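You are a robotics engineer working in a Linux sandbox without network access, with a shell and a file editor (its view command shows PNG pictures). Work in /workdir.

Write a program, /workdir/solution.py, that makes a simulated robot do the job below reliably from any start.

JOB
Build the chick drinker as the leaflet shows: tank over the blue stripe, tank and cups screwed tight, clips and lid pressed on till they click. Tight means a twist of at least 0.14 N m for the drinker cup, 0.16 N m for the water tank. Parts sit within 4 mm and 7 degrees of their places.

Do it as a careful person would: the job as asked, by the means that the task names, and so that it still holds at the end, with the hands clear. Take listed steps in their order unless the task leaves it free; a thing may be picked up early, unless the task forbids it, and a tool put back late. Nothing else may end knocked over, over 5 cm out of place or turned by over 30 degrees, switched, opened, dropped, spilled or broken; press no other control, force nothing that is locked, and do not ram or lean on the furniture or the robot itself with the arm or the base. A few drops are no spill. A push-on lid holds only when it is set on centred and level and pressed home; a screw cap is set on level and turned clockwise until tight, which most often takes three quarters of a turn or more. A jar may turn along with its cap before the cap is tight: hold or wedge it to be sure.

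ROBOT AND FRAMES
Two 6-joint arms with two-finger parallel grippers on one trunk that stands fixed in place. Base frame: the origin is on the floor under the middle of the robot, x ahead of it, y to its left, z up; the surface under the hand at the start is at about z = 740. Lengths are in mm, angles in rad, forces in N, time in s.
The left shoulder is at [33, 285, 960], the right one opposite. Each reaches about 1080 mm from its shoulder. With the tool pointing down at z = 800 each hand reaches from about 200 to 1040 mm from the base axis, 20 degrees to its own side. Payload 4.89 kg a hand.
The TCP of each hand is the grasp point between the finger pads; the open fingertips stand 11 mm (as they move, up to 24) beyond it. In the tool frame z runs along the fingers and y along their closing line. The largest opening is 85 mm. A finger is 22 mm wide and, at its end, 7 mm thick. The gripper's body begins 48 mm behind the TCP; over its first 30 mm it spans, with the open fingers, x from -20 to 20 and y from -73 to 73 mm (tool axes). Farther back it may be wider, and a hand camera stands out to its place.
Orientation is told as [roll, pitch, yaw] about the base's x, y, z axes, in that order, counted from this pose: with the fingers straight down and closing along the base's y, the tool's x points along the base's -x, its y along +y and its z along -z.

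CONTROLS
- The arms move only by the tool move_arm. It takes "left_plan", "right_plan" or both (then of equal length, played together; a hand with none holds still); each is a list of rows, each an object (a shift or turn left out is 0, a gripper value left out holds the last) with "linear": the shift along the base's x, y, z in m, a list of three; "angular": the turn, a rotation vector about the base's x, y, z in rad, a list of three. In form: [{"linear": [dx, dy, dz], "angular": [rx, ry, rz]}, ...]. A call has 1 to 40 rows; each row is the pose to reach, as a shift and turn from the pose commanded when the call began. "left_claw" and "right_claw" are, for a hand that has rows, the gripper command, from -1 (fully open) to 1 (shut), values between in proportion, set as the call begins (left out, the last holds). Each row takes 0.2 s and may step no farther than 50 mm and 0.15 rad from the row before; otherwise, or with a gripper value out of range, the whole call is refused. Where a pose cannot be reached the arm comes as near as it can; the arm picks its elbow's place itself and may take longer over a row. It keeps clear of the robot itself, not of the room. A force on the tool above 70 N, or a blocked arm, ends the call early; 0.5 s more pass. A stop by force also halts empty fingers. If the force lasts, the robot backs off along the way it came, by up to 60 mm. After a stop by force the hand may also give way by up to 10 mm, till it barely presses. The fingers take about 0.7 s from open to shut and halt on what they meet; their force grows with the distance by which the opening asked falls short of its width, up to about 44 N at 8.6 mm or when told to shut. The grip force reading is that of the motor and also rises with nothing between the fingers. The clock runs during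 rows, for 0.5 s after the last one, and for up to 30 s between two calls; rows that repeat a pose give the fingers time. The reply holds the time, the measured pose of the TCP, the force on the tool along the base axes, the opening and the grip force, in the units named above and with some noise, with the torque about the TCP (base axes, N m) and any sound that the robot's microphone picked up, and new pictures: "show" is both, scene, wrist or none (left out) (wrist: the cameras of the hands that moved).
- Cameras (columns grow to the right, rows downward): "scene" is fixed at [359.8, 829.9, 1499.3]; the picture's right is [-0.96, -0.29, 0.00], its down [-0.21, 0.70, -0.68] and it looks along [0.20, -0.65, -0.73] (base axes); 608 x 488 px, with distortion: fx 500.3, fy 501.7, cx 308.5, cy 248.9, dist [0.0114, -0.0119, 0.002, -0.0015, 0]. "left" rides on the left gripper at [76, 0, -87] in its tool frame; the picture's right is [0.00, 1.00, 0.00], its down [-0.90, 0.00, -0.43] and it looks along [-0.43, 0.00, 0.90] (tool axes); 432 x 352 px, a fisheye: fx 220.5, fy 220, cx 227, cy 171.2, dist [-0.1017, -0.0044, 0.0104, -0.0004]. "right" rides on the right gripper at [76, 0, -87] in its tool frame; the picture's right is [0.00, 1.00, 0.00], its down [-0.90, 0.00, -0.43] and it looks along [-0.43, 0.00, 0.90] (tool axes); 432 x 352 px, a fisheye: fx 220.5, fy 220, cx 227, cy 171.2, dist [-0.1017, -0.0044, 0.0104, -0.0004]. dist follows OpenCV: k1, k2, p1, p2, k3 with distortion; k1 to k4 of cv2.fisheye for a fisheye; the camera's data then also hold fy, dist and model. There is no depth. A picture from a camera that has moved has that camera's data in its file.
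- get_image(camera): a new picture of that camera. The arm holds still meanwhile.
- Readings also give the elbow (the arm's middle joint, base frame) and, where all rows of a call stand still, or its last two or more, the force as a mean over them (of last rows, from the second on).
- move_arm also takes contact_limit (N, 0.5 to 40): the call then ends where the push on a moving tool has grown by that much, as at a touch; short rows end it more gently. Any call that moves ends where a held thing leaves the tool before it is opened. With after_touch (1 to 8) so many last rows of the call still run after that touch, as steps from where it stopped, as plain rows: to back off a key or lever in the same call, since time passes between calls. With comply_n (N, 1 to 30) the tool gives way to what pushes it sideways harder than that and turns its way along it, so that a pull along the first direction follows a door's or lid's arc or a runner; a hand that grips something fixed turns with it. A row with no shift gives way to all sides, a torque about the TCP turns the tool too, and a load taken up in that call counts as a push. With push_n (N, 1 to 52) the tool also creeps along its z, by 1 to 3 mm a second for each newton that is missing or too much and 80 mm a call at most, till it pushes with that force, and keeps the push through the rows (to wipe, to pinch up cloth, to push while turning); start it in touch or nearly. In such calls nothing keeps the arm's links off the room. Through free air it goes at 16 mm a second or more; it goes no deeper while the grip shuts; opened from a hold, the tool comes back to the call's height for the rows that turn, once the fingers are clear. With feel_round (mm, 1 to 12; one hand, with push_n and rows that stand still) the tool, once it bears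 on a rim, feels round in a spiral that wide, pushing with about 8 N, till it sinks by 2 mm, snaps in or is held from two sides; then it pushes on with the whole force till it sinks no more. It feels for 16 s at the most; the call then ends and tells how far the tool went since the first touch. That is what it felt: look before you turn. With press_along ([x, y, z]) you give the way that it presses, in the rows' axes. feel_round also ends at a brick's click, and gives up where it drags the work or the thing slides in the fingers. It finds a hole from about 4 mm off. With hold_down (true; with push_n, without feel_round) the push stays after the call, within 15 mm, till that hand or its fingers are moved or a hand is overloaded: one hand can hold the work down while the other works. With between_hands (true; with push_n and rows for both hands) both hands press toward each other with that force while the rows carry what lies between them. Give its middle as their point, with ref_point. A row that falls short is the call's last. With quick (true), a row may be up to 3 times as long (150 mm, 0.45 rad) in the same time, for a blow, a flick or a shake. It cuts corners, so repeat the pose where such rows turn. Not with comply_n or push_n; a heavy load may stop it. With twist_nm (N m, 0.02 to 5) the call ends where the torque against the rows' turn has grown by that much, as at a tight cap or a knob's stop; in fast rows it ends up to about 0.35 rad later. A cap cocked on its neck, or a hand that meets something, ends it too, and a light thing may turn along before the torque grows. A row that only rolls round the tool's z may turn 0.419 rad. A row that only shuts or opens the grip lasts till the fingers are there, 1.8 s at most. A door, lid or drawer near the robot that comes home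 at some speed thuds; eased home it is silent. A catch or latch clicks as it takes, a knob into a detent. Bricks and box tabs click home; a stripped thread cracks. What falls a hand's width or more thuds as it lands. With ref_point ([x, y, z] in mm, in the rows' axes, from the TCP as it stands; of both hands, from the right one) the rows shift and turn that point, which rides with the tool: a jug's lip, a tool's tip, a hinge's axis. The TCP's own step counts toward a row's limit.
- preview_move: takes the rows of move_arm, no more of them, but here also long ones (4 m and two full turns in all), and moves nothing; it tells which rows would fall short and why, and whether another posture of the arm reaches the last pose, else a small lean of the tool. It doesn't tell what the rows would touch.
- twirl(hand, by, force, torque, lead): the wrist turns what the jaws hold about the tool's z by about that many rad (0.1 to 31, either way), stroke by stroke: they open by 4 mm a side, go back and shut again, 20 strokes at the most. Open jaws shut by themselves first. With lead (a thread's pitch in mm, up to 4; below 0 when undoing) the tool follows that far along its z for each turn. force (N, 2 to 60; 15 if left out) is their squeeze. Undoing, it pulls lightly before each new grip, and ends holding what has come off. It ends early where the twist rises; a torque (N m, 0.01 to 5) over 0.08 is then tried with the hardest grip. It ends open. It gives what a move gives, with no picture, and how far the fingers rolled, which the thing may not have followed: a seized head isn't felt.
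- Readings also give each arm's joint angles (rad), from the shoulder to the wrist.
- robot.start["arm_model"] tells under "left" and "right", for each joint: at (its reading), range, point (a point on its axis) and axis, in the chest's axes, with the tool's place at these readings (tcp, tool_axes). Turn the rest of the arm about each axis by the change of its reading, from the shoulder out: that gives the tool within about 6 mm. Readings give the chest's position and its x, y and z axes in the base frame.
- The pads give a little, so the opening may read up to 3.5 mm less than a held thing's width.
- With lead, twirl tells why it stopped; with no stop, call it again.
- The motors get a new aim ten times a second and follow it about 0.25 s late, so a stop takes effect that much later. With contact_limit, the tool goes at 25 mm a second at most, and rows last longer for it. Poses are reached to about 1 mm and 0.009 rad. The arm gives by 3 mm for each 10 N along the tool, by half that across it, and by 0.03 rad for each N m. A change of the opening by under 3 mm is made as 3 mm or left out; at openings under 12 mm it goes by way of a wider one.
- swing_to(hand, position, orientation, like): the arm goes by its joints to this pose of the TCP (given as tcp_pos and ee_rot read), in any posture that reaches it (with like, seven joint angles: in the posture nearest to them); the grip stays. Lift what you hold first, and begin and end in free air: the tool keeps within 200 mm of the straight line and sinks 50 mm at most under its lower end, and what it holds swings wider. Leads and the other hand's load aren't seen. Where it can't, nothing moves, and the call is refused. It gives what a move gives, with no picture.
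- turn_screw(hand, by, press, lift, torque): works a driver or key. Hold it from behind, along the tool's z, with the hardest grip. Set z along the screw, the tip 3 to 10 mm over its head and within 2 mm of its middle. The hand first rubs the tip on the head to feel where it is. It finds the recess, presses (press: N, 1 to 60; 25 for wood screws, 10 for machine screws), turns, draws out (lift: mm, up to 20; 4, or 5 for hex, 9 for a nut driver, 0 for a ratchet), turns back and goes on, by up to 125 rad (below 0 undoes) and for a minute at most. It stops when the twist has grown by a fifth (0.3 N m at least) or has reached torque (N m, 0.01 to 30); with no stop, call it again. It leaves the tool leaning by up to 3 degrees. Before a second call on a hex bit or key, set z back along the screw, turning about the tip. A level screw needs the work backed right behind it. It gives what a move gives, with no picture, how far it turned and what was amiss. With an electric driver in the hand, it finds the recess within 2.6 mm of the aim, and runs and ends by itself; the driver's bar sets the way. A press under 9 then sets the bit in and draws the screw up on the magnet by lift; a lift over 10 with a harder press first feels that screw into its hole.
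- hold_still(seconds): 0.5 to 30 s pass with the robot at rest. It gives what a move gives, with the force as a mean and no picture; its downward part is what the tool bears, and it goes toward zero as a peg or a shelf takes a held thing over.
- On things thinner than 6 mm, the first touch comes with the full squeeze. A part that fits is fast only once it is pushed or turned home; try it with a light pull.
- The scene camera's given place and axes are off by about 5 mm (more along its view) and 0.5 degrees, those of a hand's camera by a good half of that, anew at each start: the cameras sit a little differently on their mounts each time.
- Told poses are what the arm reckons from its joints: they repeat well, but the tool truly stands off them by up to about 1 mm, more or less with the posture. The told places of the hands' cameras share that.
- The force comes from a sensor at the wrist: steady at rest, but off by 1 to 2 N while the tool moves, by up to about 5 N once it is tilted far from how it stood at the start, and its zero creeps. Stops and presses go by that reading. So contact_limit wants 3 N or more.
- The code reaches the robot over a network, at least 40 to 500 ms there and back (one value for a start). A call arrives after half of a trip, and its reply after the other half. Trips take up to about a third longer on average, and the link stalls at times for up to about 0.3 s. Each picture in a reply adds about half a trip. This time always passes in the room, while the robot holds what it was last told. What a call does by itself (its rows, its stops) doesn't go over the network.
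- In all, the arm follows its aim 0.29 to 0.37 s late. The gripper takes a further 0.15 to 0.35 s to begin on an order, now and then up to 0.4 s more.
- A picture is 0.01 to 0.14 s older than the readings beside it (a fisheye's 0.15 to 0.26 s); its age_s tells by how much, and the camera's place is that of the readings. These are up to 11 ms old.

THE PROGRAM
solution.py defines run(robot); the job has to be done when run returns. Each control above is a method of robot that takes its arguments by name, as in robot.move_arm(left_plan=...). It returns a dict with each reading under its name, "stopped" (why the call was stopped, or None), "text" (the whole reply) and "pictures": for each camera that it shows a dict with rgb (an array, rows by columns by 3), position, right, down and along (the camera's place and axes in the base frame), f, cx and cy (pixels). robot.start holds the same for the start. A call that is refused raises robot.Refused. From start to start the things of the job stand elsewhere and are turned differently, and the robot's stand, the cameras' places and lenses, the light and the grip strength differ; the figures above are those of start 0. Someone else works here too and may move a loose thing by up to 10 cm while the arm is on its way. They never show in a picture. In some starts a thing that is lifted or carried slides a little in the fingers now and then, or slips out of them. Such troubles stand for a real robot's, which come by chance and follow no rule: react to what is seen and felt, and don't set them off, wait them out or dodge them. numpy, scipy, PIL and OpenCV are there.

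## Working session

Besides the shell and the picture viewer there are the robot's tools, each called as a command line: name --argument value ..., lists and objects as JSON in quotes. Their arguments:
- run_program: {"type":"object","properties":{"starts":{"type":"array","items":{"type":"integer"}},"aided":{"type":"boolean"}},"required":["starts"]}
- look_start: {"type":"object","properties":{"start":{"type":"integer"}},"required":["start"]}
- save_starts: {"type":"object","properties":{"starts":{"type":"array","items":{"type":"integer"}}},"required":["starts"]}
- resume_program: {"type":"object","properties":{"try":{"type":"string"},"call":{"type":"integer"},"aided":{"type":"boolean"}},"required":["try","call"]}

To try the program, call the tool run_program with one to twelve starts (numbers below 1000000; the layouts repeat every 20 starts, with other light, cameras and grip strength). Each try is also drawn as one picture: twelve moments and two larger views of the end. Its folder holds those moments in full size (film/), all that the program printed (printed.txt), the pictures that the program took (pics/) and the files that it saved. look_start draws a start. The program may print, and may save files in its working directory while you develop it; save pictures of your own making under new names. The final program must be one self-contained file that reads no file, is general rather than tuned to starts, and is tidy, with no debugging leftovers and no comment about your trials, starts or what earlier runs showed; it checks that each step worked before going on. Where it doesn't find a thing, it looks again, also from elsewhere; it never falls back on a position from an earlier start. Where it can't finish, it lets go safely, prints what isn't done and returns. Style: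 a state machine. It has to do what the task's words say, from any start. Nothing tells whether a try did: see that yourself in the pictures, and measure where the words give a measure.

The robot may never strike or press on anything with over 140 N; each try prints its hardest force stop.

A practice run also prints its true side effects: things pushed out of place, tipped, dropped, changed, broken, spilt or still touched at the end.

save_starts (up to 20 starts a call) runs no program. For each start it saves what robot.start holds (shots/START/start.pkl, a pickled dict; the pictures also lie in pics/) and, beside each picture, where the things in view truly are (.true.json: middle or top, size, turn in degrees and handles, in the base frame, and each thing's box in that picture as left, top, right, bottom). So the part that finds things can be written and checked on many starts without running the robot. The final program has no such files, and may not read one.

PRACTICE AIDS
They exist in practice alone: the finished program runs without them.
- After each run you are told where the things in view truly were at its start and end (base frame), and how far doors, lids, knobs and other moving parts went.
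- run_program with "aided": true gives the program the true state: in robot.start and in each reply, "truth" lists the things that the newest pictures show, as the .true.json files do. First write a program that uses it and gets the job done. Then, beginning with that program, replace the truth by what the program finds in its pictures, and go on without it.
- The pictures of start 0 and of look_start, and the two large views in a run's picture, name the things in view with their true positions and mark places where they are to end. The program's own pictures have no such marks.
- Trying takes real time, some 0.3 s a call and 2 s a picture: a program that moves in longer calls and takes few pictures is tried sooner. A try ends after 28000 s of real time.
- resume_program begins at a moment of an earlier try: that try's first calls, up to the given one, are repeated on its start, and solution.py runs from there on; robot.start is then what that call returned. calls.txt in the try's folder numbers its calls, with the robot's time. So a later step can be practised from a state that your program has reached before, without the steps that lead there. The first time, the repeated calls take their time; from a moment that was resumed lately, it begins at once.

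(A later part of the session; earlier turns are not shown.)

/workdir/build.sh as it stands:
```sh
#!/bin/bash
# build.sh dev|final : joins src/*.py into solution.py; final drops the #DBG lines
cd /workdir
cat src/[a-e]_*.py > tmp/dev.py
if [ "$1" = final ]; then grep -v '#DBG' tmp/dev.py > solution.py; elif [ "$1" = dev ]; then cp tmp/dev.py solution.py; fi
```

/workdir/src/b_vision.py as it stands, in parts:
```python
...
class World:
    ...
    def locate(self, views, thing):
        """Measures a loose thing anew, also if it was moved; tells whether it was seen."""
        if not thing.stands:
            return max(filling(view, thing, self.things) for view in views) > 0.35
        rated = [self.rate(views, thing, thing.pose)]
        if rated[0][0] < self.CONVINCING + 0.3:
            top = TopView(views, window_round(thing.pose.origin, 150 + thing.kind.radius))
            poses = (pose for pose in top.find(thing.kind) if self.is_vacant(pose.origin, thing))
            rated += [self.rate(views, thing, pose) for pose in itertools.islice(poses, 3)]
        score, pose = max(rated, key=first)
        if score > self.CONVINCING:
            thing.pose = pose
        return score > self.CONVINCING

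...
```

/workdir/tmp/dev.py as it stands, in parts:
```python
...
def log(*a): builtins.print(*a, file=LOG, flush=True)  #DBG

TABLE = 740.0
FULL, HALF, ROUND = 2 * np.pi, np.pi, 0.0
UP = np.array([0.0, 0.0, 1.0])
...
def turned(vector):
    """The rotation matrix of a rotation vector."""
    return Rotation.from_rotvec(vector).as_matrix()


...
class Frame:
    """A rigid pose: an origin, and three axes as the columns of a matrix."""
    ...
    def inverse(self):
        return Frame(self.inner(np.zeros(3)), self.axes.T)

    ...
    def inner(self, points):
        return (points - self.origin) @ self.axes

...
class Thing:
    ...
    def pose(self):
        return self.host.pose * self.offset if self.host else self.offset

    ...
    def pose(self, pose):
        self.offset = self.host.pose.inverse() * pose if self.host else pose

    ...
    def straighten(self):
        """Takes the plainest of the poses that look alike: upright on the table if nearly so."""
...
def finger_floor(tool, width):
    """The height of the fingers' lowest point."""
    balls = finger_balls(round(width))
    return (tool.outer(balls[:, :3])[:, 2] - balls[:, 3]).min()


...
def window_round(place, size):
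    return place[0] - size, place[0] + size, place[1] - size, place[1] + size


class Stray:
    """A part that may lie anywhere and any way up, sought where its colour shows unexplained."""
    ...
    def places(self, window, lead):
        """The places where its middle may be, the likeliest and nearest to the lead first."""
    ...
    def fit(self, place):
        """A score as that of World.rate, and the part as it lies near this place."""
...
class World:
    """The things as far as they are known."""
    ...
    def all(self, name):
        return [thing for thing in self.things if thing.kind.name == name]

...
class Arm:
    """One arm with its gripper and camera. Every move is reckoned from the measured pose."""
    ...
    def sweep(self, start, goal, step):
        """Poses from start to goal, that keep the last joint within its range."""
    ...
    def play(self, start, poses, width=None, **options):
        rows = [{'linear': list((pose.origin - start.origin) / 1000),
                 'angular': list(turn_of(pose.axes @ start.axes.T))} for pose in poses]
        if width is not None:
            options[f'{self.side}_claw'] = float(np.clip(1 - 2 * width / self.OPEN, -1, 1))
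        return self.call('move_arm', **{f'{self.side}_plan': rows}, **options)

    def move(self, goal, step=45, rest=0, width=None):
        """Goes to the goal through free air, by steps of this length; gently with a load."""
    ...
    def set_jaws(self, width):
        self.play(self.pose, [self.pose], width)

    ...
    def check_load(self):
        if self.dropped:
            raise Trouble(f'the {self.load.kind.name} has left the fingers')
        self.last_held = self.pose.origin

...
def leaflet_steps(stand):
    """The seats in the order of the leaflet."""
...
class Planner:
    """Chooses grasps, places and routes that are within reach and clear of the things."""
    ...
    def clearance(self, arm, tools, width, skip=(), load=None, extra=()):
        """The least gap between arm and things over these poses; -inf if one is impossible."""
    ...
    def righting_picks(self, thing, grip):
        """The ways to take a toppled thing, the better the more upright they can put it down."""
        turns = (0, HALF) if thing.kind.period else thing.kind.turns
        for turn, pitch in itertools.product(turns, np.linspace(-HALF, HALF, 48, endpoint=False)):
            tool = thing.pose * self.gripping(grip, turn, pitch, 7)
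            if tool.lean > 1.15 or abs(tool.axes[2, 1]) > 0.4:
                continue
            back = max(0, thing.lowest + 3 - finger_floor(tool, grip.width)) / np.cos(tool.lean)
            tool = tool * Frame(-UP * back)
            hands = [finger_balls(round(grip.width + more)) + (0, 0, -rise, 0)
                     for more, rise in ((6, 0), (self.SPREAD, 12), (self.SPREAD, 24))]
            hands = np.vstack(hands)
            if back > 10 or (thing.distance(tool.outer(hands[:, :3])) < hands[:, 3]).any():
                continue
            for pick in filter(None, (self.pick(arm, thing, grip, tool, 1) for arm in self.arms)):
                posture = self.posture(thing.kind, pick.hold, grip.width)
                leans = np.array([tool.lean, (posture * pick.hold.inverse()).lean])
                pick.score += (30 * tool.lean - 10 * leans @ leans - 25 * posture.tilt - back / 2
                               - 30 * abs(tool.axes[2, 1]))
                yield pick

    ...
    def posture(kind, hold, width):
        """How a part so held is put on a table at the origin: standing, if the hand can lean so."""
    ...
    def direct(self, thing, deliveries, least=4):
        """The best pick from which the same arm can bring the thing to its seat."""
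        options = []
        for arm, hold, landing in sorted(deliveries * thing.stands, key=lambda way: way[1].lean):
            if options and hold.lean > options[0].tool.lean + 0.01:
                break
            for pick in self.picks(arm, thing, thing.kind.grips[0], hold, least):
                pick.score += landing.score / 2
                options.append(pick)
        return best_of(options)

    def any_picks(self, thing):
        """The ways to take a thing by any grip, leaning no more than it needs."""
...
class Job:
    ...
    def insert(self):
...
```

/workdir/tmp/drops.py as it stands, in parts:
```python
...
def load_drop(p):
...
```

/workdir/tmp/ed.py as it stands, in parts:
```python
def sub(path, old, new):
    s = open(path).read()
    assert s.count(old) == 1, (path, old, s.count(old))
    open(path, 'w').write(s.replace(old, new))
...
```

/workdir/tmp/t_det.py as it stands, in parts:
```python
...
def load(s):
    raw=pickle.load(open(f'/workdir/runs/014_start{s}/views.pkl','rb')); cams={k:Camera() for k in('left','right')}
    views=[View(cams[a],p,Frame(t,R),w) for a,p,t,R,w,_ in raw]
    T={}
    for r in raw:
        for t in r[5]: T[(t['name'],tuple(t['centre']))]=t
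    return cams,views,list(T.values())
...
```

```bash
cd /workdir; cat tmp/t_stray.py tmp/exp_drop.py tmp/ed.py tmp/log.sh tmp/snap.py
```

```text
from drops import *
import dev, time
dev.log = print if len(sys.argv) > 2 else lambda *a: 0
rows = []
for p in sorted(glob.glob('/workdir/runs/' + sys.argv[1])):
    wide, close, things, kind, g, lead = load_drop(p)
    c = np.array(g['centre'])
    t0 = time.time()
    pl = Stray(kind, wide, things).places(window_round(lead, 350), lead)
    rank = [i for i, q in enumerate(pl) if norm((q - c)[:2]) < 35]
    st = Stray(kind, close, things)
    near = next(iter(st.places(window_round(c + (10, -10, 0), 45 + kind.radius), c)), None)
    if near is None: print(p[14:], 'NO PLACE'); continue
    score, part = st.fit(near)
    print(p[18:-4], 'wide', len(pl), rank, pl[rank[0]] - c if rank else '', 'close', near - c, 'fit %.2f' % score, part.middle - c, 'tilt %d/%d' % (np.degrees(part.pose.tilt), g['tilt']), '%.1fs' % (time.time() - t0))
    part.straighten(); t0 = time.time()
    world = World(); world.things = things + [part]
    X, Y = np.meshgrid(np.arange(280, 1260, 5.), np.arange(-520, 760, 5.)); world.bare = X, Y, np.ones(X.shape)
    class R: start = pickle.load(open('/workdir/shots/0/start.pkl', 'rb'))
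    arms = [Arm(R, s, []) for s in ('right', 'left')]
    planner = Planner(world, arms)
    stand = world.all('stand')[0]; seats = leaflet_steps(stand)
    seat = next(s for s in seats if s.part == kind.name)
    if not part.stands:
        pk = planner.relay(part, planner.deliveries(part, seat))
        print('     ', part, '->', pk and (pk.arm.side, pk.grip.width, 'score %.1f' % pk.score, pk.tool, 'cam %.2f' % pk.tool.axes[2, 0], pk.spot, pk.spot * pk.hold.inverse()), '%.1fs' % (time.time() - t0))
    row = []
    for v in close:
        v.lens['rgb'] = (255*(v.lens['rgb']/255)**0.7).astype(np.uint8)
        c0 = v.project(c)[0].astype(int); x0 = int(np.clip(c0[0]-35, 0, 432-70)); y0 = int(np.clip(c0[1]-35, 0, 352-70))
        row.append(draw(v, [part], [part] + things, 2, (x0, y0, x0+70, y0+70)))
    rows.append(np.hstack(row))
while len(rows) % 4: rows.append(0*rows[0])
save('c.png', np.vstack([np.hstack(rows[i:i+4]) for i in range(0, len(rows), 4)]))


class Drops(Job):
    def run(self):
        import random
        rnd = random.Random(int(self.arms[0].pose.origin[0] * 10))
        state = State.SURVEY
        nbuild = rnd.choice([1, 3, 3, 6])
        while not (self.seats and all(s.thing for s in self.seats[:nbuild]) and state is State.PLAN and not self.loosened):
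            try:
                state = getattr(self, state.name.lower())()
            except Trouble as e:
                log('TROUBLE', e); state = State.RECOVER
            if state is State.FINISH: return
        world, planner = self.world, self.planner
        parts = world.loose(); rnd.shuffle(parts)
        stand = world.all('stand')[0]
        for n, part in enumerate(parts):
            try:
                if part not in world.things: continue
                for it in range(2):
                    picks = [p for arm in self.arms for hold in planner.holds(part.kind, part.kind.grips[0], 0.0) for p in planner.picks(arm, part, part.kind.grips[0], hold, 4)]
                    if not picks: break
                    self.pick = best_of(picks)
                    if it == 0: self.approach()
                if not picks or part not in world.things: continue
                self.seat.tries = 0
                self.grasp()
                arm = self.arm
                over = rnd.random() < 0.5
                for _ in range(100):
                    if over: p = stand.pose.outer(np.array([rnd.uniform(-160, 160), rnd.uniform(-35, 35), rnd.uniform(125, 170)]))
                    else: p = np.array([rnd.uniform(450, 800), rnd.uniform(-250, 500), TABLE + rnd.uniform(70, 200)])
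                    goal = arm.pose.shifted(p - part.pose.origin)
                    if planner.clearance(arm, [goal], 85, load=(part.kind, part.offset)) > 25 and (over or min(t.distance(np.array([[p[0], p[1], TABLE + 10]]))[0] for t in world.things if t is not part) > 50): break
                self.travel(arm, goal)
                a = rnd.uniform(0, FULL); d = np.array([np.cos(a), np.sin(a), 0]) * rnd.choice([0, 5, 12])
                arm.load = None; world.things.remove(part)
                arm.play(arm.pose, [arm.pose.shifted(d * k) for k in range(1, 5)], arm.width + 5)
                arm.call('hold_still', seconds=2)
                pose = tool_pose(*p, np.arctan2(*(p - arm.shoulder)[1::-1]))
                wide = [self.look_from(arm, planner.raised(arm, pose * Frame.upright(0, 0, 0, turn), TABLE + 300), Arm.OPEN) for turn in (0, 1.6)]
                g = [g for g in Arm.truth if g['name'].split()[-1] == part.kind.name and all(norm(t.middle - g['centre']) > 12 for t in world.things)]
                if not g:
                    log('DROP', part.kind.name, 'not seen'); continue
                g = min(g, key=lambda g: norm(p - g['centre']))
                c = np.array(g['centre'])
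                log('DROP', part.kind.name, 'over' if over else 'table', 'from', p, 'to', c, 'tilt', g['tilt'], 'in stand', stand.pose.inner(c))
                arm = min(self.arms, key=lambda arm: norm(arm.shoulder - c))
                close = [self.look_from(arm, v, Arm.OPEN) for v in planner.vantages(arm, c, 45 + min(70, norm(part.kind.bounds.high - part.kind.bounds.low) / 2))]
                g2 = min([g for g in Arm.truth if g['name'].split()[-1] == part.kind.name] or [g], key=lambda g: norm(c - g['centre']))
                pack = lambda views: [dict(pic=v.lens, tool=(v.tool.origin, v.tool.axes), width=v.width, error=(v.camera.error.origin, v.camera.error.axes), tints=v.camera.tints) for v in views]
                pickle.dump(dict(wide=pack(wide), close=pack(close), kind=part.kind.name, truth=g2, lead=p, things=[(t.kind.name, t.pose.origin, t.pose.axes) for t in world.things]), open('drop%02d_%s.pkl' % (n, part.kind.name), 'wb'))
                ghost = Kind('ghost', 0, ROUND, (Drum(min(60, norm(part.kind.bounds.high - part.kind.bounds.low) / 2), (-20, 25)),), ())
                world.things.append(Thing(ghost, Frame(g2['centre'])))
            except Trouble as e:
                log('TROUBLE', e)
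                for arm in self.arms:
                    if arm.load:
                        world.things.remove(arm.load); arm.load = None
                self.recover()


def run(robot):
    Drops(robot).run()
def sub(path, old, new):
    s = open(path).read()
    assert s.count(old) == 1, (path, old, s.count(old))
    open(path, 'w').write(s.replace(old, new))
def between(path, start, end, new):
    s = open(path).read()
    assert s.count(start) == 1, (start, s.count(start))
    i = s.index(start); j = s.index(end, i + 1)
    open(path, 'w').write(s[:i] + new + s[j:])
A, B, C, D = ['/workdir/src/%s.py' % n for n in ('a_geometry', 'b_vision', 'c_arm', 'd_job')]
#!/bin/bash
# log.sh RUN_GLOB [all]
f=$(ls -d /workdir/runs/$1 | tail -1)/log.txt
sed -E 's/stopped in row ([0-9]+) \((left|right) hand\): /r\1 /; s/the force on the tool changed by as much as was asked/TOUCH/; s/; the commanded pose.*(heard|$)/ \1/; s/np.float64//g' $f | grep -v "^      rate" | if [ "$2" = all ]; then cat; else grep -v -E "^    #[0-9]+ (picture|[0-9]+s)" ; fi
import sys, pickle, os
os.chdir('/workdir/tmp'); sys.path.insert(0,'/workdir/tmp')
from dev import *
def load(path):
    d = pickle.load(open(path,'rb'))
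    cam = Camera(); cam.error = Frame(*d['error']); cam.tints = list(d['tints'])
    view = View(cam, d['pic'], Frame(*d['tool']), d['width'])
    things = [Thing(KINDS[n], Frame(o,a)) for n,o,a,h in d['things']]
    held = None
    for t,(n,o,a,h) in zip(things,d['things']):
        if h>=0: t.attach(things[h])
        if h==-2: held = t
    return view, things, held, d
def draw(view, roots, things, scale=3, crop=None, pts=None):
    img = cv2.resize(view.lens['rgb'], None, fx=scale, fy=scale, interpolation=cv2.INTER_CUBIC)
    for r in roots:
        o = Outline(view, r, things)
        if len(o):
            for p,h in zip(o.pixels, o.hits()):
                cv2.circle(img, tuple(np.round(((p+0.5)*scale-0.5)*16).astype(int)), 20, (0,255,0) if h else (255,0,0), -1, cv2.LINE_AA, 4)
    if pts is not None:
        for p in view.project(pts)[0]:
            cv2.circle(img, tuple(np.round(((p+0.5)*scale-0.5)*16).astype(int)), 20, (255,0,255), -1, cv2.LINE_AA, 4)
    if crop: img = img[crop[1]*scale:crop[3]*scale, crop[0]*scale:crop[2]*scale]
    return img
def save(name, img): cv2.imwrite('/workdir/tmp/'+name, img[...,::-1])
```

```bash
cd /workdir; python3 - <<'E'
import sys; sys.path.insert(0,'tmp')
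from ed import *
sub(C, """        options = []
        for arm, hold, landing in sorted(deliveries * thing.stands, key=lambda way: way[1].lean):
""", """        if not thing.stands:
            return None
        options = []
        for arm, hold, landing in sorted(deliveries, key=lambda way: way[1].lean):
""")
E
./build.sh dev; python3 tmp/t_stray.py '019*/drop*.pkl' | sed -E 's/wide.*close \[[^]]*\]//'
```

```text
start12/drop00_clip  fit 0.99 [-0.02 -1.27  1.29] tilt 4/0 4.5s
start12/drop01_plug  fit 0.97 [ 0.42 -0.5   2.78] tilt 90/90 4.1s
      plug<456.5 -22.6 760.5 y-1.147 t1.547> -> ('left', 24, 'score 2.9', <468.7 -49.5 769.0 y-1.147 t-0.762>, 'cam 0.69', <470.0 -30.0 741.5 y-0.524 t0.085>, <465.5 -27.4 771.9 y-0.524 t-0.700>) 0.1s
start12/drop02_strainer  fit 1.64 [ 1.4  -0.74  0.89] tilt 0/0 5.0s
start12/drop04_clip  fit 1.01 [0.78 0.29 1.47] tilt 0/0 4.3s
start12/drop05_float  fit 1.45 [ 1.35 -0.35 -0.23] tilt 0/0 4.4s
start12/drop06_plug  fit 1.21 [ 1.16 -0.42  1.6 ] tilt 57/90 3.9s
      plug<652.2 295.2 753.2 y-2.323 t1.004> -> ('left', 24, 'score 15.3', <660.8 304.0 782.5 y0.818 t-0.480>, 'cam 0.46', <650.0 300.0 741.1 y3.142 t0.000>, <631.8 300.0 767.2 y-0.000 t-0.524>) 0.1s
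start12/drop12_cup  fit 1.28 [-0.08 -0.86  1.35] tilt 90/90 5.3s
      cup<731.1 -71.8 766.5 y0.436 t1.577> -> ('right', 50, 'score -6.1', <699.4 -86.6 776.7 y0.436 t-0.661>, 'cam -0.61', <680.0 0.0 740.0 y2.094 t0.000>, <674.8 9.0 775.0 y2.094 t-0.916>) 0.3s
start4/drop01_cup  fit 1.32 [-0.93  0.65 -0.89] tilt 55/54 5.4s
      cup<706.1 -177.7 750.3 y2.557 t0.964> -> ('right', 50, 'score 15.8', <730.5 -193.9 776.7 y-0.585 t-0.571>, 'cam 0.54', <620.0 -120.0 740.0 y3.142 t0.000>, <615.0 -120.0 779.1 y-0.000 t-0.393>) 0.4s
start4/drop02_float  fit 1.13 [-0.21 -0.89  0.6 ] tilt 106/103 4.6s
      float<771.6 57.8 757.5 y0.815 t-1.284> -> ('right', 30, 'score -6.9', <760.0 45.4 768.8 y0.815 t-0.418>, 'cam -0.41', <650.0 -90.0 744.3 y-1.047 t0.290>, <655.6 -99.7 761.3 y-1.047 t-1.150>) 0.7s
start4/drop04_lid  fit 1.72 [-1.09  0.9   0.49] tilt 0/0 5.3s
start7/drop00_plug  fit 1.14 [ 0.1  -0.33  0.54] tilt 1/180 4.0s
start7/drop02_float  fit 1.38 [ 0.67 -0.26 -0.69] tilt 0/0 4.4s
start7/drop04_lid  fit 1.71 [ 0.19 -0.24  1.34] tilt 0/0 5.2s
start7/drop05_strainer  fit 1.24 [ 0.29  0.12 -1.77] tilt 173/180 4.8s
      strainer<687.0 -89.9 778.1 y3.133 t-0.114> -> None 0.6s
start7/drop06_float  fit 1.41 [ 0.48 -0.4  -0.66] tilt 0/0 4.5s
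start7/drop07_cup  fit 1.40 [ 0.91 -1.11  0.75] tilt 54/55 5.7s
      cup<837.8 -78.6 751.7 y1.576 t0.950> -> ('right', 50, 'score 9.0', <838.0 -106.0 779.3 y1.576 t-0.427>, 'cam -0.41', <740.0 -150.0 740.0 y-0.000 t0.000>, <746.6 -150.0 778.4 y0.000 t-0.524>) 0.4s
start7/drop08_cup  fit 1.37 [ 0.71 -0.91  1.36] tilt 89/89 5.8s
      cup<859.9 -5.8 805.2 y2.383 t1.563> -> None 0.4s
start7/drop09_float  fit 1.36 [ 0.31 -0.19 -0.71] tilt 1/0 4.7s
start7/drop10_cup  fit 1.39 [-0.55 -0.86  0.87] tilt 2/0 5.3s
```

```bash
cd /workdir; cat tmp/drops.py; cat > tmp/t_right.py <<'E'
from drops import *
import dev, time
dev.log = lambda *a: 0
p = glob.glob('/workdir/runs/' + sys.argv[1])[0]
wide, close, things, kind, g, lead = load_drop(p)
c = np.array(g['centre'])
st = Stray(kind, close, things)
near = next(iter(st.places(window_round(c + (10, -10, 0), 45 + kind.radius), c)), None)
score, part = st.fit(near); part.straighten()
world = World(); world.things = things + [part]
X, Y = np.meshgrid(np.arange(280, 1260, 5.), np.arange(-520, 760, 5.)); world.bare = X, Y, np.ones(X.shape)
class R: start = pickle.load(open('/workdir/shots/0/start.pkl', 'rb'))
arms = [Arm(R, s, []) for s in ('right', 'left')]
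planner = Planner(world, arms)
stand = world.all('stand')[0]; seats = leaflet_steps(stand)
print(part, stand.pose.inner(part.middle), things)
picks = sorted(planner.any_picks(part), key=lambda p: -p.score)
print(len(picks))
for pk in picks[:8]:
    po = planner.posture(kind, pk.hold, pk.grip.width)
    print(pk.arm.side, '%.1f' % pk.score, pk.tool, pk.tool.axes[2], po, po * pk.hold.inverse())
E
python3 tmp/t_right.py '019_start7/drop05*'; python3 tmp/t_right.py '019_start7/drop08*'
```

```text
from snap import *
import glob
def load_drop(p):
    d = pickle.load(open(p, 'rb'))
    def unpack(vs):
        out = []
        for v in vs:
            cam = Camera(); cam.error = Frame(*v['error']); cam.tints = list(v['tints'])
            out.append(View(cam, v['pic'], Frame(*v['tool']), v['width']))
        return out
    things = [Thing(KINDS[n], Frame(o, a)) for n, o, a in d['things'] if n in KINDS]
    return unpack(d['wide']), unpack(d['close']), things, KINDS[d['kind']], d['truth'], d['lead']
def crop(view, img, c, size=90, scale=2):
    c = view.project(np.array(c))[0].astype(int)
    x0 = int(np.clip(c[0]-size//2, 0, 432-size)); y0 = int(np.clip(c[1]-size//2, 0, 352-size))
    return cv2.resize(img[y0:y0+size, x0:x0+size], None, fx=scale, fy=scale, interpolation=cv2.INTER_CUBIC), x0, y0
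if __name__ == '__main__':
    rows = []
    for p in sorted(glob.glob('/workdir/runs/' + sys.argv[1])):
        wide, close, things, kind, g, lead = load_drop(p)
        if g['tilt'] < 5 and kind.name != 'clip': continue
        row = []
        for v in close:
            row.append(crop(v, (255*(v.lens['rgb']/255)**0.7).astype(np.uint8), g['centre'], 70)[0])
        for v in close:
            row.append(crop(v, np.dstack([(255*v.colour(kind.marks[0].colour)).astype(np.uint8)]*3), g['centre'], 70)[0])
        row = np.hstack(row); cv2.putText(row, '%s %d' % (kind.name, g['tilt']), (3, 14), 0, 0.5, (255, 255, 0), 1)
        rows.append(row)
    while len(rows) % 2: rows.append(0*rows[0])
    save('c.png', np.vstack([np.hstack(rows[i:i+2]) for i in range(0, len(rows), 2)]))
strainer<687.0 -89.9 778.1 y3.133 t-0.114> [ 169.46 -145.86   18.23] [stand<835.6 79.2 740.0 y-1.574 t0.000>, leaflet<1020.0 27.5 740.0 y0.040 t0.000>, cup<891.3 -163.4 740.0 y-0.000 t0.000>, cup<879.1 -267.2 740.0 y-0.000 t0.000>, cup<639.3 -216.7 740.0 y-0.000 t0.000>, float<589.4 68.9 740.0 y-0.000 t0.000>, float<855.5 -401.2 740.0 y-0.000 t0.000>, tank<1031.3 -278.3 740.0 y-0.000 t0.000>, clip<835.9 159.2 804.0 y1.568 t0.000>, clip<835.4 -0.8 804.0 y1.568 t0.000>, plug<965.5 190.7 740.0 y2.463 t0.000>, pipe<835.6 79.2 796.0 y-1.574 t0.000>]
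0
cup<859.9 -5.8 805.2 y2.383 t1.563> [97.97 38.35 65.36] [stand<835.6 79.2 740.0 y-1.574 t0.000>, leaflet<1020.0 27.5 740.0 y0.040 t0.000>, cup<879.1 -267.2 740.0 y-0.000 t0.000>, float<589.4 68.9 740.0 y-0.000 t0.000>, tank<1031.3 -278.3 740.0 y-0.000 t0.000>, clip<835.9 159.2 804.0 y1.568 t0.000>, clip<835.4 -0.8 804.0 y1.568 t0.000>, plug<965.5 190.7 740.0 y2.463 t0.000>, pipe<835.6 79.2 796.0 y-1.574 t0.000>]
0
```

```bash
cd /workdir; python3 - <<'E'
import sys; sys.path.insert(0,'tmp')
from ed import *
sub(C, "back = max(0, thing.lowest + 3 - finger_floor(tool, grip.width)) / np.cos(tool.lean)", "back = max(0, floor + 3 - finger_floor(tool, grip.width)) / np.cos(tool.lean)")
sub(C, """        turns = (0, HALF) if thing.kind.period else thing.kind.turns
""", """        turns, floor = (0, HALF) if thing.kind.period else thing.kind.turns, max(thing.lowest, TABLE)
""")
E
./build.sh; python3 tmp/t_right.py '019_start7/drop05*' | cut -c1-200
cat > tmp/exp_inject.py <<'E'


class Inject(Job):
    MOST_TROUBLES = 60
    PARTS = ('clip', 'plug', 'cup', 'float', 'strainer', 'lid')

    def align(self):
        import random
        arm, seat = self.arm, self.seat
        self.done = getattr(self, 'done', [])
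        if seat.part in self.PARTS and seat not in self.done:
            self.done.append(seat)
            rnd = random.Random(int(arm.pose.origin[0] * 10))
            for _ in range(200):
                a = rnd.uniform(0, FULL); d = np.array([np.cos(a), np.sin(a), 0])
                goal = Frame(arm.pose.origin + UP * rnd.uniform(0, 50) + d * rnd.uniform(0, 60), turned(np.cross(d, UP) * rnd.choice([-1, 1]) * rnd.uniform(0.7, 1.1)) @ arm.pose.axes)
                if self.planner.clearance(arm, arm.sweep(arm.pose, goal, 20), 85, load=(arm.load.kind, arm.load.offset)) > 15:
                    log('INJECT', seat.part, goal)
                    arm.move(goal)
                    arm.set_jaws(arm.width + 14)
                    arm.play(arm.pose, [arm.pose] * 3)
                    arm.set_jaws(0)
                    arm.check_load()
                    break
        return super().align()


def run(robot):
    Inject(robot).run()
E
cat tmp/dev.py tmp/exp_inject.py > solution.py
```

```text
strainer<687.0 -89.9 778.1 y3.133 t-0.114> [ 169.46 -145.86   18.23] [stand<835.6 79.2 740.0 y-1.574 t0.000>, leaflet<1020.0 27.5 740.0 y0.040 t0.000>, cup<891.3 -163.4 740.0 y-0.000 t0.000>, cup<879.
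166
right -37.5 <699.3 -90.0 764.4 y-0.009 t-0.409> [ 0.4  -0.   -0.92] <0.0 0.0 39.0 y-0.000 t-1.224> <-17.7 -0.0 43.9 y3.142 t-0.700>
right -39.4 <696.4 -89.9 764.2 y-0.009 t-0.278> [ 0.27 -0.   -0.96] <0.0 0.0 42.4 y-0.000 t-1.093> <-16.7 0.0 42.4 y3.142 t-0.700>
left -39.6 <696.4 -89.9 764.2 y-0.009 t-0.278> [ 0.27 -0.   -0.96] <0.0 0.0 42.4 y-0.000 t-1.093> <-16.7 0.0 42.4 y3.142 t-0.700>
right -40.3 <696.4 -87.8 765.1 y0.252 t-0.284> [ 0.28 -0.03 -0.96] <0.0 0.0 42.2 y-0.384 t-1.093> <-15.6 4.2 42.9 y2.880 t-0.700>
right -41.0 <683.1 -89.8 764.4 y-0.009 t-0.376> [-0.37 -0.   -0.93] <0.0 0.0 33.0 y-0.000 t-1.412> <13.9 -0.0 36.3 y3.142 t-1.150>
left -41.3 <683.1 -89.8 764.4 y-0.009 t-0.376> [-0.37 -0.   -0.93] <0.0 0.0 33.0 y-0.000 t-1.412> <13.9 -0.0 36.3 y3.142 t-1.150>
left -41.4 <696.4 -92.0 765.1 y-0.269 t-0.284> [ 0.28  0.03 -0.96] <0.0 0.0 42.2 y0.384 t-1.093> <-15.6 -4.2 42.9 y-2.880 t-0.700>
right -41.4 <696.4 -92.0 765.1 y-0.269 t-0.284> [ 0.28  0.03 -0.96] <0.0 0.0 42.2 y0.384 t-1.093> <-15.6 -4.2 42.9 y-2.880 t-0.700>
```

run_program --starts '[4,7]' --aided true

```text
start 4: the program ran to its end; ended at 510 s after 218 calls; force stops 0; side effects: none; picture: runs/020_start4/film.png
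truly, at the start (base frame, mm): square pipe middle [557.0, 224.0, 755.0], turned -174.0 degrees; end plug middle [898.0, 472.0, 752.0], turned -60.0 degrees; end plug middle [603.0, 505.0, 752.0], turned 122.0 degrees; cup float middle [614.0, 14.0, 761.0], turned -129.0 degrees; cup float middle [719.0, 93.0, 761.0], turned 68.0 degrees; cup float middle [866.0, -23.0, 761.0], turned -78.0 degrees; tank strainer middle [942.0, 153.0, 760.0], turned 10.0 degrees; saddle clip middle [747.0, 142.0, 749.0], turned 102.0 degrees; saddle clip middle [977.0, 352.0, 749.0], turned -95.0 degrees; drinker cup middle [722.0, 5.0, 759.0], turned 101.0 degrees; drinker cup middle [746.0, -269.0, 759.0], turned -154.0 degrees; drinker cup middle [953.0, -287.0, 759.0], turned 52.0 degrees; water tank middle [905.0, -153.0, 810.0], turned 52.0 degrees; tank lid middle [705.0, 387.0, 754.0], turned -28.0 degrees; drinker stand middle [835.0, 230.0, 779.0], turned -90.0 degrees
truly, at the end (base frame, mm): square pipe middle [835.0, 230.0, 811.0], turned -90.0 degrees; end plug middle [898.0, 472.0, 752.0], turned -60.0 degrees; end plug middle [603.0, 505.0, 752.0], turned 122.0 degrees; cup float middle [614.0, 14.0, 761.0], turned -129.0 degrees; cup float middle [719.0, 93.0, 761.0], turned 68.0 degrees; cup float middle [866.0, -23.0, 761.0], turned -78.0 degrees; tank strainer middle [942.0, 153.0, 760.0], turned 10.0 degrees; saddle clip middle [657.0, 139.0, 749.0], turned 125.0 degrees; saddle clip middle [1041.0, 346.0, 749.0], turned -94.0 degrees; drinker cup middle [722.0, 5.0, 759.0], turned 101.0 degrees; drinker cup middle [746.0, -269.0, 759.0], turned -154.0 degrees; drinker cup middle [953.0, -287.0, 759.0], turned 52.0 degrees; water tank middle [905.0,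 -153.0, 810.0], turned 52.0 degrees; tank lid middle [705.0, 387.0, 754.0], turned -28.0 degrees
grasp: the jaws did not shut on the clip
search: the left arm has no clear way
align: the clip has left the fingers
approach: the left arm has no clear way
approach: the left arm has no clear way
approach: the left arm has no clear way
approach: the left arm has no clear way
approach: the left arm has no clear way
approach: the left arm has no clear way
approach: the left arm has no clear way
approach: the left arm has no clear way
approach: the left arm has no clear way
approach: the left arm has no clear way
approach: the left arm has no clear way
approach: the left arm has no clear way
approach: the left arm has no clear way
approach: the left arm has no clear way
approach: the left arm has no clear way
approach: the left arm has no clear way
approach: the left arm has no clear way
approach: the left arm has no clear way
approach: the left arm has no clear way
approach: the left arm has no clear way
approach: the left arm has no clear way
approach: the left arm has no clear way
approach: the left arm has no clear way
approach: the left arm has no clear way
approach: the left arm has no clear way
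approach: the left arm has no clear way
approach: the left arm has no clear way
approach: the left arm has no clear way
approach: the left arm has no clear way
approach: the left arm has no clear way
approach: the left arm has no clear way
approach: the left arm has no clear way
approach: the left arm has no clear way
approach: the left arm has no clear way
approach: the left arm has no clear way
Not done: clip, clip, plug, plug, cup, cup, cup, float, float, float, tank, strainer, lid.

start 7: the program ran to its end; ended at 498 s after 223 calls; force stops 0; side effects: none; picture: runs/020_start7/film.png
truly, at the start (base frame, mm): square pipe middle [704.0, 64.0, 755.0], turned -86.0 degrees; end plug middle [966.0, 192.0, 752.0], turned 137.0 degrees; end plug middle [690.0, 381.0, 752.0], turned 119.0 degrees; cup float middle [589.0, 69.0, 761.0], turned -67.0 degrees; cup float middle [855.0, -400.0, 761.0], turned -169.0 degrees; cup float middle [627.0, -396.0, 761.0], turned 76.0 degrees; tank strainer middle [790.0, -195.0, 760.0], turned 157.0 degrees; saddle clip middle [961.0, 62.0, 749.0], turned -28.0 degrees; saddle clip middle [781.0, 363.0, 749.0], turned 161.0 degrees; drinker cup middle [876.0, -267.0, 759.0], turned 146.0 degrees; drinker cup middle [891.0, -161.0, 759.0], turned -116.0 degrees; drinker cup middle [639.0, -216.0, 759.0], turned 108.0 degrees; water tank middle [1027.0, -277.0, 810.0], turned -143.0 degrees; tank lid middle [868.0, 348.0, 754.0], turned 116.0 degrees; drinker stand middle [835.0, 80.0, 779.0], turned -90.0 degrees
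truly, at the end (base frame, mm): square pipe middle [835.0, 80.0, 811.0], turned -90.0 degrees; end plug middle [966.0, 192.0, 752.0], turned 137.0 degrees; end plug middle [690.0, 381.0, 752.0], turned 119.0 degrees; cup float middle [589.0, 69.0, 761.0], turned -67.0 degrees; cup float middle [855.0, -400.0, 761.0], turned -169.0 degrees; cup float middle [627.0, -396.0, 761.0], turned 76.0 degrees; tank strainer middle [790.0, -195.0, 760.0], turned 157.0 degrees; saddle clip middle [835.0, 160.0, 814.0], turned -90.0 degrees; saddle clip middle [739.0, 338.0, 749.0], turned 77.0 degrees; drinker cup middle [876.0, -267.0, 759.0], turned 146.0 degrees; drinker cup middle [891.0, -161.0, 759.0], turned -116.0 degrees; drinker cup middle [639.0, -216.0, 759.0], turned 108.0 degrees; water tank middle [1027.0, -277.0, 810.0], turned -143.0 degrees; tank lid middle [868.0, 348.0, 754.0], turned 116.0 degrees
align: the clip has left the fingers
search: the left arm has no clear way
grasp: the jaws did not shut on the clip
plan: found no way to take a clip to its place
Not done: clip, plug, plug, cup, cup, cup, float, float, float, tank, strainer, lid.
```

```bash
cd /workdir; tmp/log.sh 020_start4 | cut -c1-260 | sed -n '1,110p'
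```

```text
SURVEY None
  found [stand<834.6 230.5 740.0 y-1.570 t0.000>, leaflet<1040.0 97.5 740.0 y-0.020 t0.000>, cup<953.5 -286.8 740.0 y-0.000 t0.000>, cup<748.0 -267.7 740.0 y-0.000 t0.000>, cup<723.5 6.5 740.0 y-0.000 t0.000>, float<612.9 14.9 740.0 y-0.000 t0.000>, float<718.
PLAN None
CALIBRATE None
  cameras [(array([-0.15, -1.06,  0.83]), array([-0.32,  0.18, -0.72])), (array([-3.45,  0.76, -1.83]), array([-0.36,  0.4 ,  0.19]))]
PLAN None
  pick left pipe<556.5 223.7 740.0 y-3.029 t0.000> Grip(width=22, tips=7, along=0.0, turn=0.0) <556.5 223.7 770.5 y0.113 t-0.000> score 36.7 spot None
APPROACH pipe
  truth pipe<556.4 223.5 740.0 y-3.033 t0.000> off [-0.58 -0.5   0.  ] yaw -174.0 tilt 0
PLAN pipe
  pick left pipe<556.4 223.5 740.0 y-3.033 t0.000> Grip(width=22, tips=7, along=0.0, turn=0.0) <556.4 223.5 770.5 y0.109 t-0.000> score 41.1 spot None
GRASP pipe
ALIGN pipe
  held 0.72 [ 0.   -0.    1.82] 95
  stand 0.87 <834.4 229.9 740.0 y-1.571 t0.000> [-0.25  0.01  0.  ]
  truth stand<834.4 229.9 740.0 y-1.571 t0.000> off [-0.61 -0.07  0.  ] yaw -90.0 tilt 0
  truth pipe<834.7 269.5 858.4 y-1.575 t0.009> off [-0.4   0.54  0.42] yaw -90.0 tilt 1
INSERT pipe
  short 22.3 aside [ -0.49  -0.01 -22.32]
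  short 0.2 aside [-0.69  0.19 -0.22]
RELEASE pipe
  truth pipe<834.4 229.9 796.0 y-1.571 t0.000> off [-0.61 -0.07  0.  ] yaw -90.0 tilt 0
  confirm 1.70 colour 0.94 [-0.4   0.11  0.  ]
PLAN pipe
  pick left clip<976.9 350.8 740.0 y1.465 t0.000> Grip(width=14, tips=5, along=0.0, turn=1.5707963267948966) <975.0 351.0 769.7 y-0.106 t-0.120> score 11.6 spot <800.0 480.0 740.0 y2.618 t0.000>
APPROACH clip
  truth clip<976.7 351.4 740.0 y1.488 t0.000> off [-0.28 -0.61  0.5 ] yaw -95.0 tilt 0
PLAN clip
  pick left clip<976.7 351.4 740.0 y1.488 t0.000> Grip(width=14, tips=5, along=0.0, turn=1.5707963267948966) <974.7 351.6 769.7 y-0.083 t-0.120> score 17.0 spot <800.0 480.0 740.0 y1.571 t0.000>
GRASP clip
TROUBLE the jaws did not shut on the clip
RECOVER clip
PLAN clip
SEARCH clip
TROUBLE the left arm has no clear way
RECOVER clip
PLAN clip
SEARCH clip
      places [((0.6213990060798171), array([1175.2 ,  554.45,  820.31])), ((0.45760995214037437), array([813.89, 739.74, 872.11])), ((0.3637707930681552), array([687.51, 742.87, 878.77])), ((0.3069882180481671), array([544.44, 747.38, 880.76])), ((0.2599925475
  truths [('clip', [1041.0, 346.0, 749.0], -94.0, 0)] suspects [('clip', array([1175.2 ,  554.45,  820.31])), ('clip', array([813.89, 739.74, 872.11])), ('clip', array([687.51, 742.87, 878.77])), ('clip', array([544.44, 747.38, 880.76]))]
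INSPECT clip
  truths [('clip', [1041.0, 346.0, 749.0], -94.0, 0)] suspects [1175.2   554.45  820.31]
      places []
INSPECT clip
  truths [('clip', [1041.0, 346.0, 749.0], -94.0, 0)] suspects [813.89 739.74 872.11]
      places []
INSPECT clip
  truths [('clip', [1041.0, 346.0, 749.0], -94.0, 0)] suspects [687.51 742.87 878.77]
      places [((-0.03848428512679272), array([620.2 , 805.56, 888.  ]))]
      fits 123 0.53 0.76 | 169 0.39 0.80 | 129 0.57 0.78 | 158 0.47 0.83 | 17 0.47 0.83 | 51 0.47 0.81 | 149 0.39 0.81 | 11 0.47 0.83 | 114 0.48 0.83 | 7 0.56 0.84 | 134 0.38 0.81 | 127 0.69 0.77 | 7 0.57 0.84 | 116 0.44 0.83 | 132 0.48 0.81 | 162 0.54 0.84 | 
  identified 1.56 clip<602.8 771.8 953.6 y1.933 t-0.849> [597.93 776.97 947.3 ]
INSPECT clip
PLAN clip
  pick right clip<746.5 142.6 740.0 y1.802 t0.000> Grip(width=14, tips=5, along=0.0, turn=1.5707963267948966) <746.5 142.6 768.6 y0.231 t-0.000> score 11.5 spot <620.0 120.0 740.0 y3.142 t0.000>
APPROACH clip
  truth clip<745.9 143.2 740.0 y1.800 t0.000> off [-1.14  1.22  0.5 ] yaw 102.0 tilt 0
PLAN clip
  pick right clip<745.9 143.2 740.0 y1.800 t0.000> Grip(width=14, tips=5, along=0.0, turn=1.5707963267948966) <745.9 143.2 768.6 y0.229 t-0.000> score 15.2 spot <620.0 120.0 740.0 y2.094 t0.000>
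GRASP clip
SET_DOWN clip
  held 0.38 [-0.   -0.   -1.46] 55
  truth clip<620.1 120.1 800.4 y2.095 t0.000> off [-0.94  1.07 -0.15] yaw 120.0 tilt 0
PLAN clip
  pick left clip<620.1 120.1 740.0 y2.095 t0.000> Grip(width=45, tips=5, along=0.0, turn=0.0) <620.1 120.1 766.0 y-1.047 t-0.000> score 37.8 spot None
APPROACH clip
  truth clip<620.5 119.3 740.0 y2.086 t0.000> off [-0.49  0.26  0.5 ] yaw 120.0 tilt 0
PLAN clip
  pick left clip<620.5 119.3 740.0 y2.086 t0.000> Grip(width=45, tips=5, along=0.0, turn=0.0) <620.5 119.3 766.0 y-1.056 t-0.000> score 37.9 spot None
GRASP clip
ALIGN clip
INJECT clip <627.8 124.4 842.1 y-1.187 t-1.068>
TROUBLE the clip has left the fingers
RECOVER clip
  dropped clip<610.0 109.8 830.2 y1.954 t1.069> last held [627.44 123.87 842.65]
PLAN clip
SEARCH clip
      places [((0.525596971033756), array([659.95, 141.03, 748.  ])), ((0.4262985595560802), array([1007.81,  356.54,  885.88])), ((0.3558699989554892), array([ 431.45, -234.84,  863.98])), ((0.3456180287030963), array([437.1 , -37.32, 885.5 ])), ((0.300337890
  truths [('clip', [657.0, 139.0, 749.0], 125.0, 180), ('clip', [1041.0, 346.0, 749.0], -94.0, 0)] suspects [('clip', array([659.95, 141.03, 748.  ])), ('clip', array([1007.81,  356.54,  885.88])), ('clip', array([ 431.45, -234.84,  863.98]))]
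INSPECT clip
  truths [('clip', [657.0, 139.0, 749.0], 125.0, 180), ('clip', [1041.0, 346.0, 749.0], -94.0, 0)] suspects [659.95 141.03 748.  ]
      places [((0.568662262839965), array([656.39, 138.72, 748.  ])), ((-0.004670334745692839), array([690.14, 107.47, 798.  ])), ((-0.02810271866357427), array([668.89, 193.72, 808.  ])), ((-0.04128139366925154), array([671.81, 204.97, 818.  ])), ((-0.0432264
      fits 172 0.50 0.02 | 175 0.53 0.03 | 171 0.49 0.02 | 173 0.60 0.06 | 172 0.60 0.05 | 171 0.61 0.06 | 172 0.61 0.06 | 170 0.61 0.06 | 171 0.60 0.06 | 172 0.60 0.06 | 169 0.60 0.07 | 169 0.60 0.07 | 167 0.58 0.08 | 167 0.58 0.08 | 169 0.61 0.07 | 168 0.60 
  identified 0.68 clip<655.3 140.8 760.5 y-0.961 t-0.179> [656.18 139.34 751.12]
      fits 78 0.33 -1.49 | 82 0.24 -1.45 | 80 0.29 -1.03 | 81 0.23 -1.86 | 80 0.29 -1.39 | 140 0.00 0.00 | 21 0.00 0.00 | 124 0.00 0.00 | 45 0.00 0.00 | 84 0.00 0.00 | 89 0.00 0.00 | 89 0.00 0.00 | 89 0.00 0.00 | 89 0.00 0.00 | 119 0.00 0.00 | 119 0.00 0.00 | 
  identified 0.00 clip<662.3 138.3 847.2 y-1.043 t-0.690> [662.69 132.25 839.9 ]
INSPECT clip
  truths [('clip', [657.0, 139.0, 749.0], 125.0, 180), ('clip', [1041.0, 346.0, 749.0], -94.0, 0)] suspects [1007.81  356.54  885.88]
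      places [((0.618834597741044), array([1039.6 ,  346.38,  757.44]))]
      fits 175 0.48 0.22 | 177 0.50 0.22 | 143 0.39 0.21 | 150 0.48 0.22 | 176 0.46 0.22 | 149 0.47 0.21 | 149 0.46 0.22 | 149 0.47 0.21 | 142 0.40 0.22 | 148 0.47 0.22 | 148 0.47 0.22 | 148 0.45 0.22 | 148 0.47 0.22 | 149 0.49 0.21 | 4 0.64 0.24 | 1 0.74 0.24
  identified 0.97 clip<1040.5 345.9 740.0 y-1.644 t0.000> [1040.46  345.86  749.5 ]
INSPECT clip
PLAN clip
  pick left clip<1040.5 345.9 740.0 y-1.644 t0.000> Grip(width=14, tips=5, along=0.0, turn=1.5707963267948966) <1034.3 346.3 771.0 y-0.073 t-0.380> score -17.1 spot <800.0 480.0 740.0 y1.047 t0.000>
APPROACH clip
TROUBLE the left arm has no clear way
RECOVER clip
PLAN clip
  pick left clip<1040.5 345.9 740.0 y-1.644 t0.000> Grip(width=14, tips=5, along=0.0, turn=1.5707963267948966) <1034.3 346.3 771.0 y-0.073 t-0.380> score -17.1 spot <800.0 480.0 740.0 y1.047 t0.000>
APPROACH clip
TROUBLE the left arm has no clear way
RECOVER clip
PLAN clip
  pick left clip<1040.5 345.9 740.0 y-1.644 t0.000> Grip(width=14, tips=5, along=0.0, turn=1.5707963267948966) <1034.3 346.3 771.0 y-0.073 t-0.380> score -17.1 spot <800.0 480.0 740.0 y1.047 t0.000>
APPROACH clip
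TROUBLE the left arm has no clear way
RECOVER clip
PLAN clip
  pick left clip<1040.5 345.9 740.0 y-1.644 t0.000> Grip(width=14, tips=5, along=0.0, turn=1.5707963267948966) <1034.3 346.3 771.0 y-0.073 t-0.380> score -17.1 spot <800.0 480.0 740.0 y1.047 t0.000>
APPROACH clip
TROUBLE the left arm has no clear way
```

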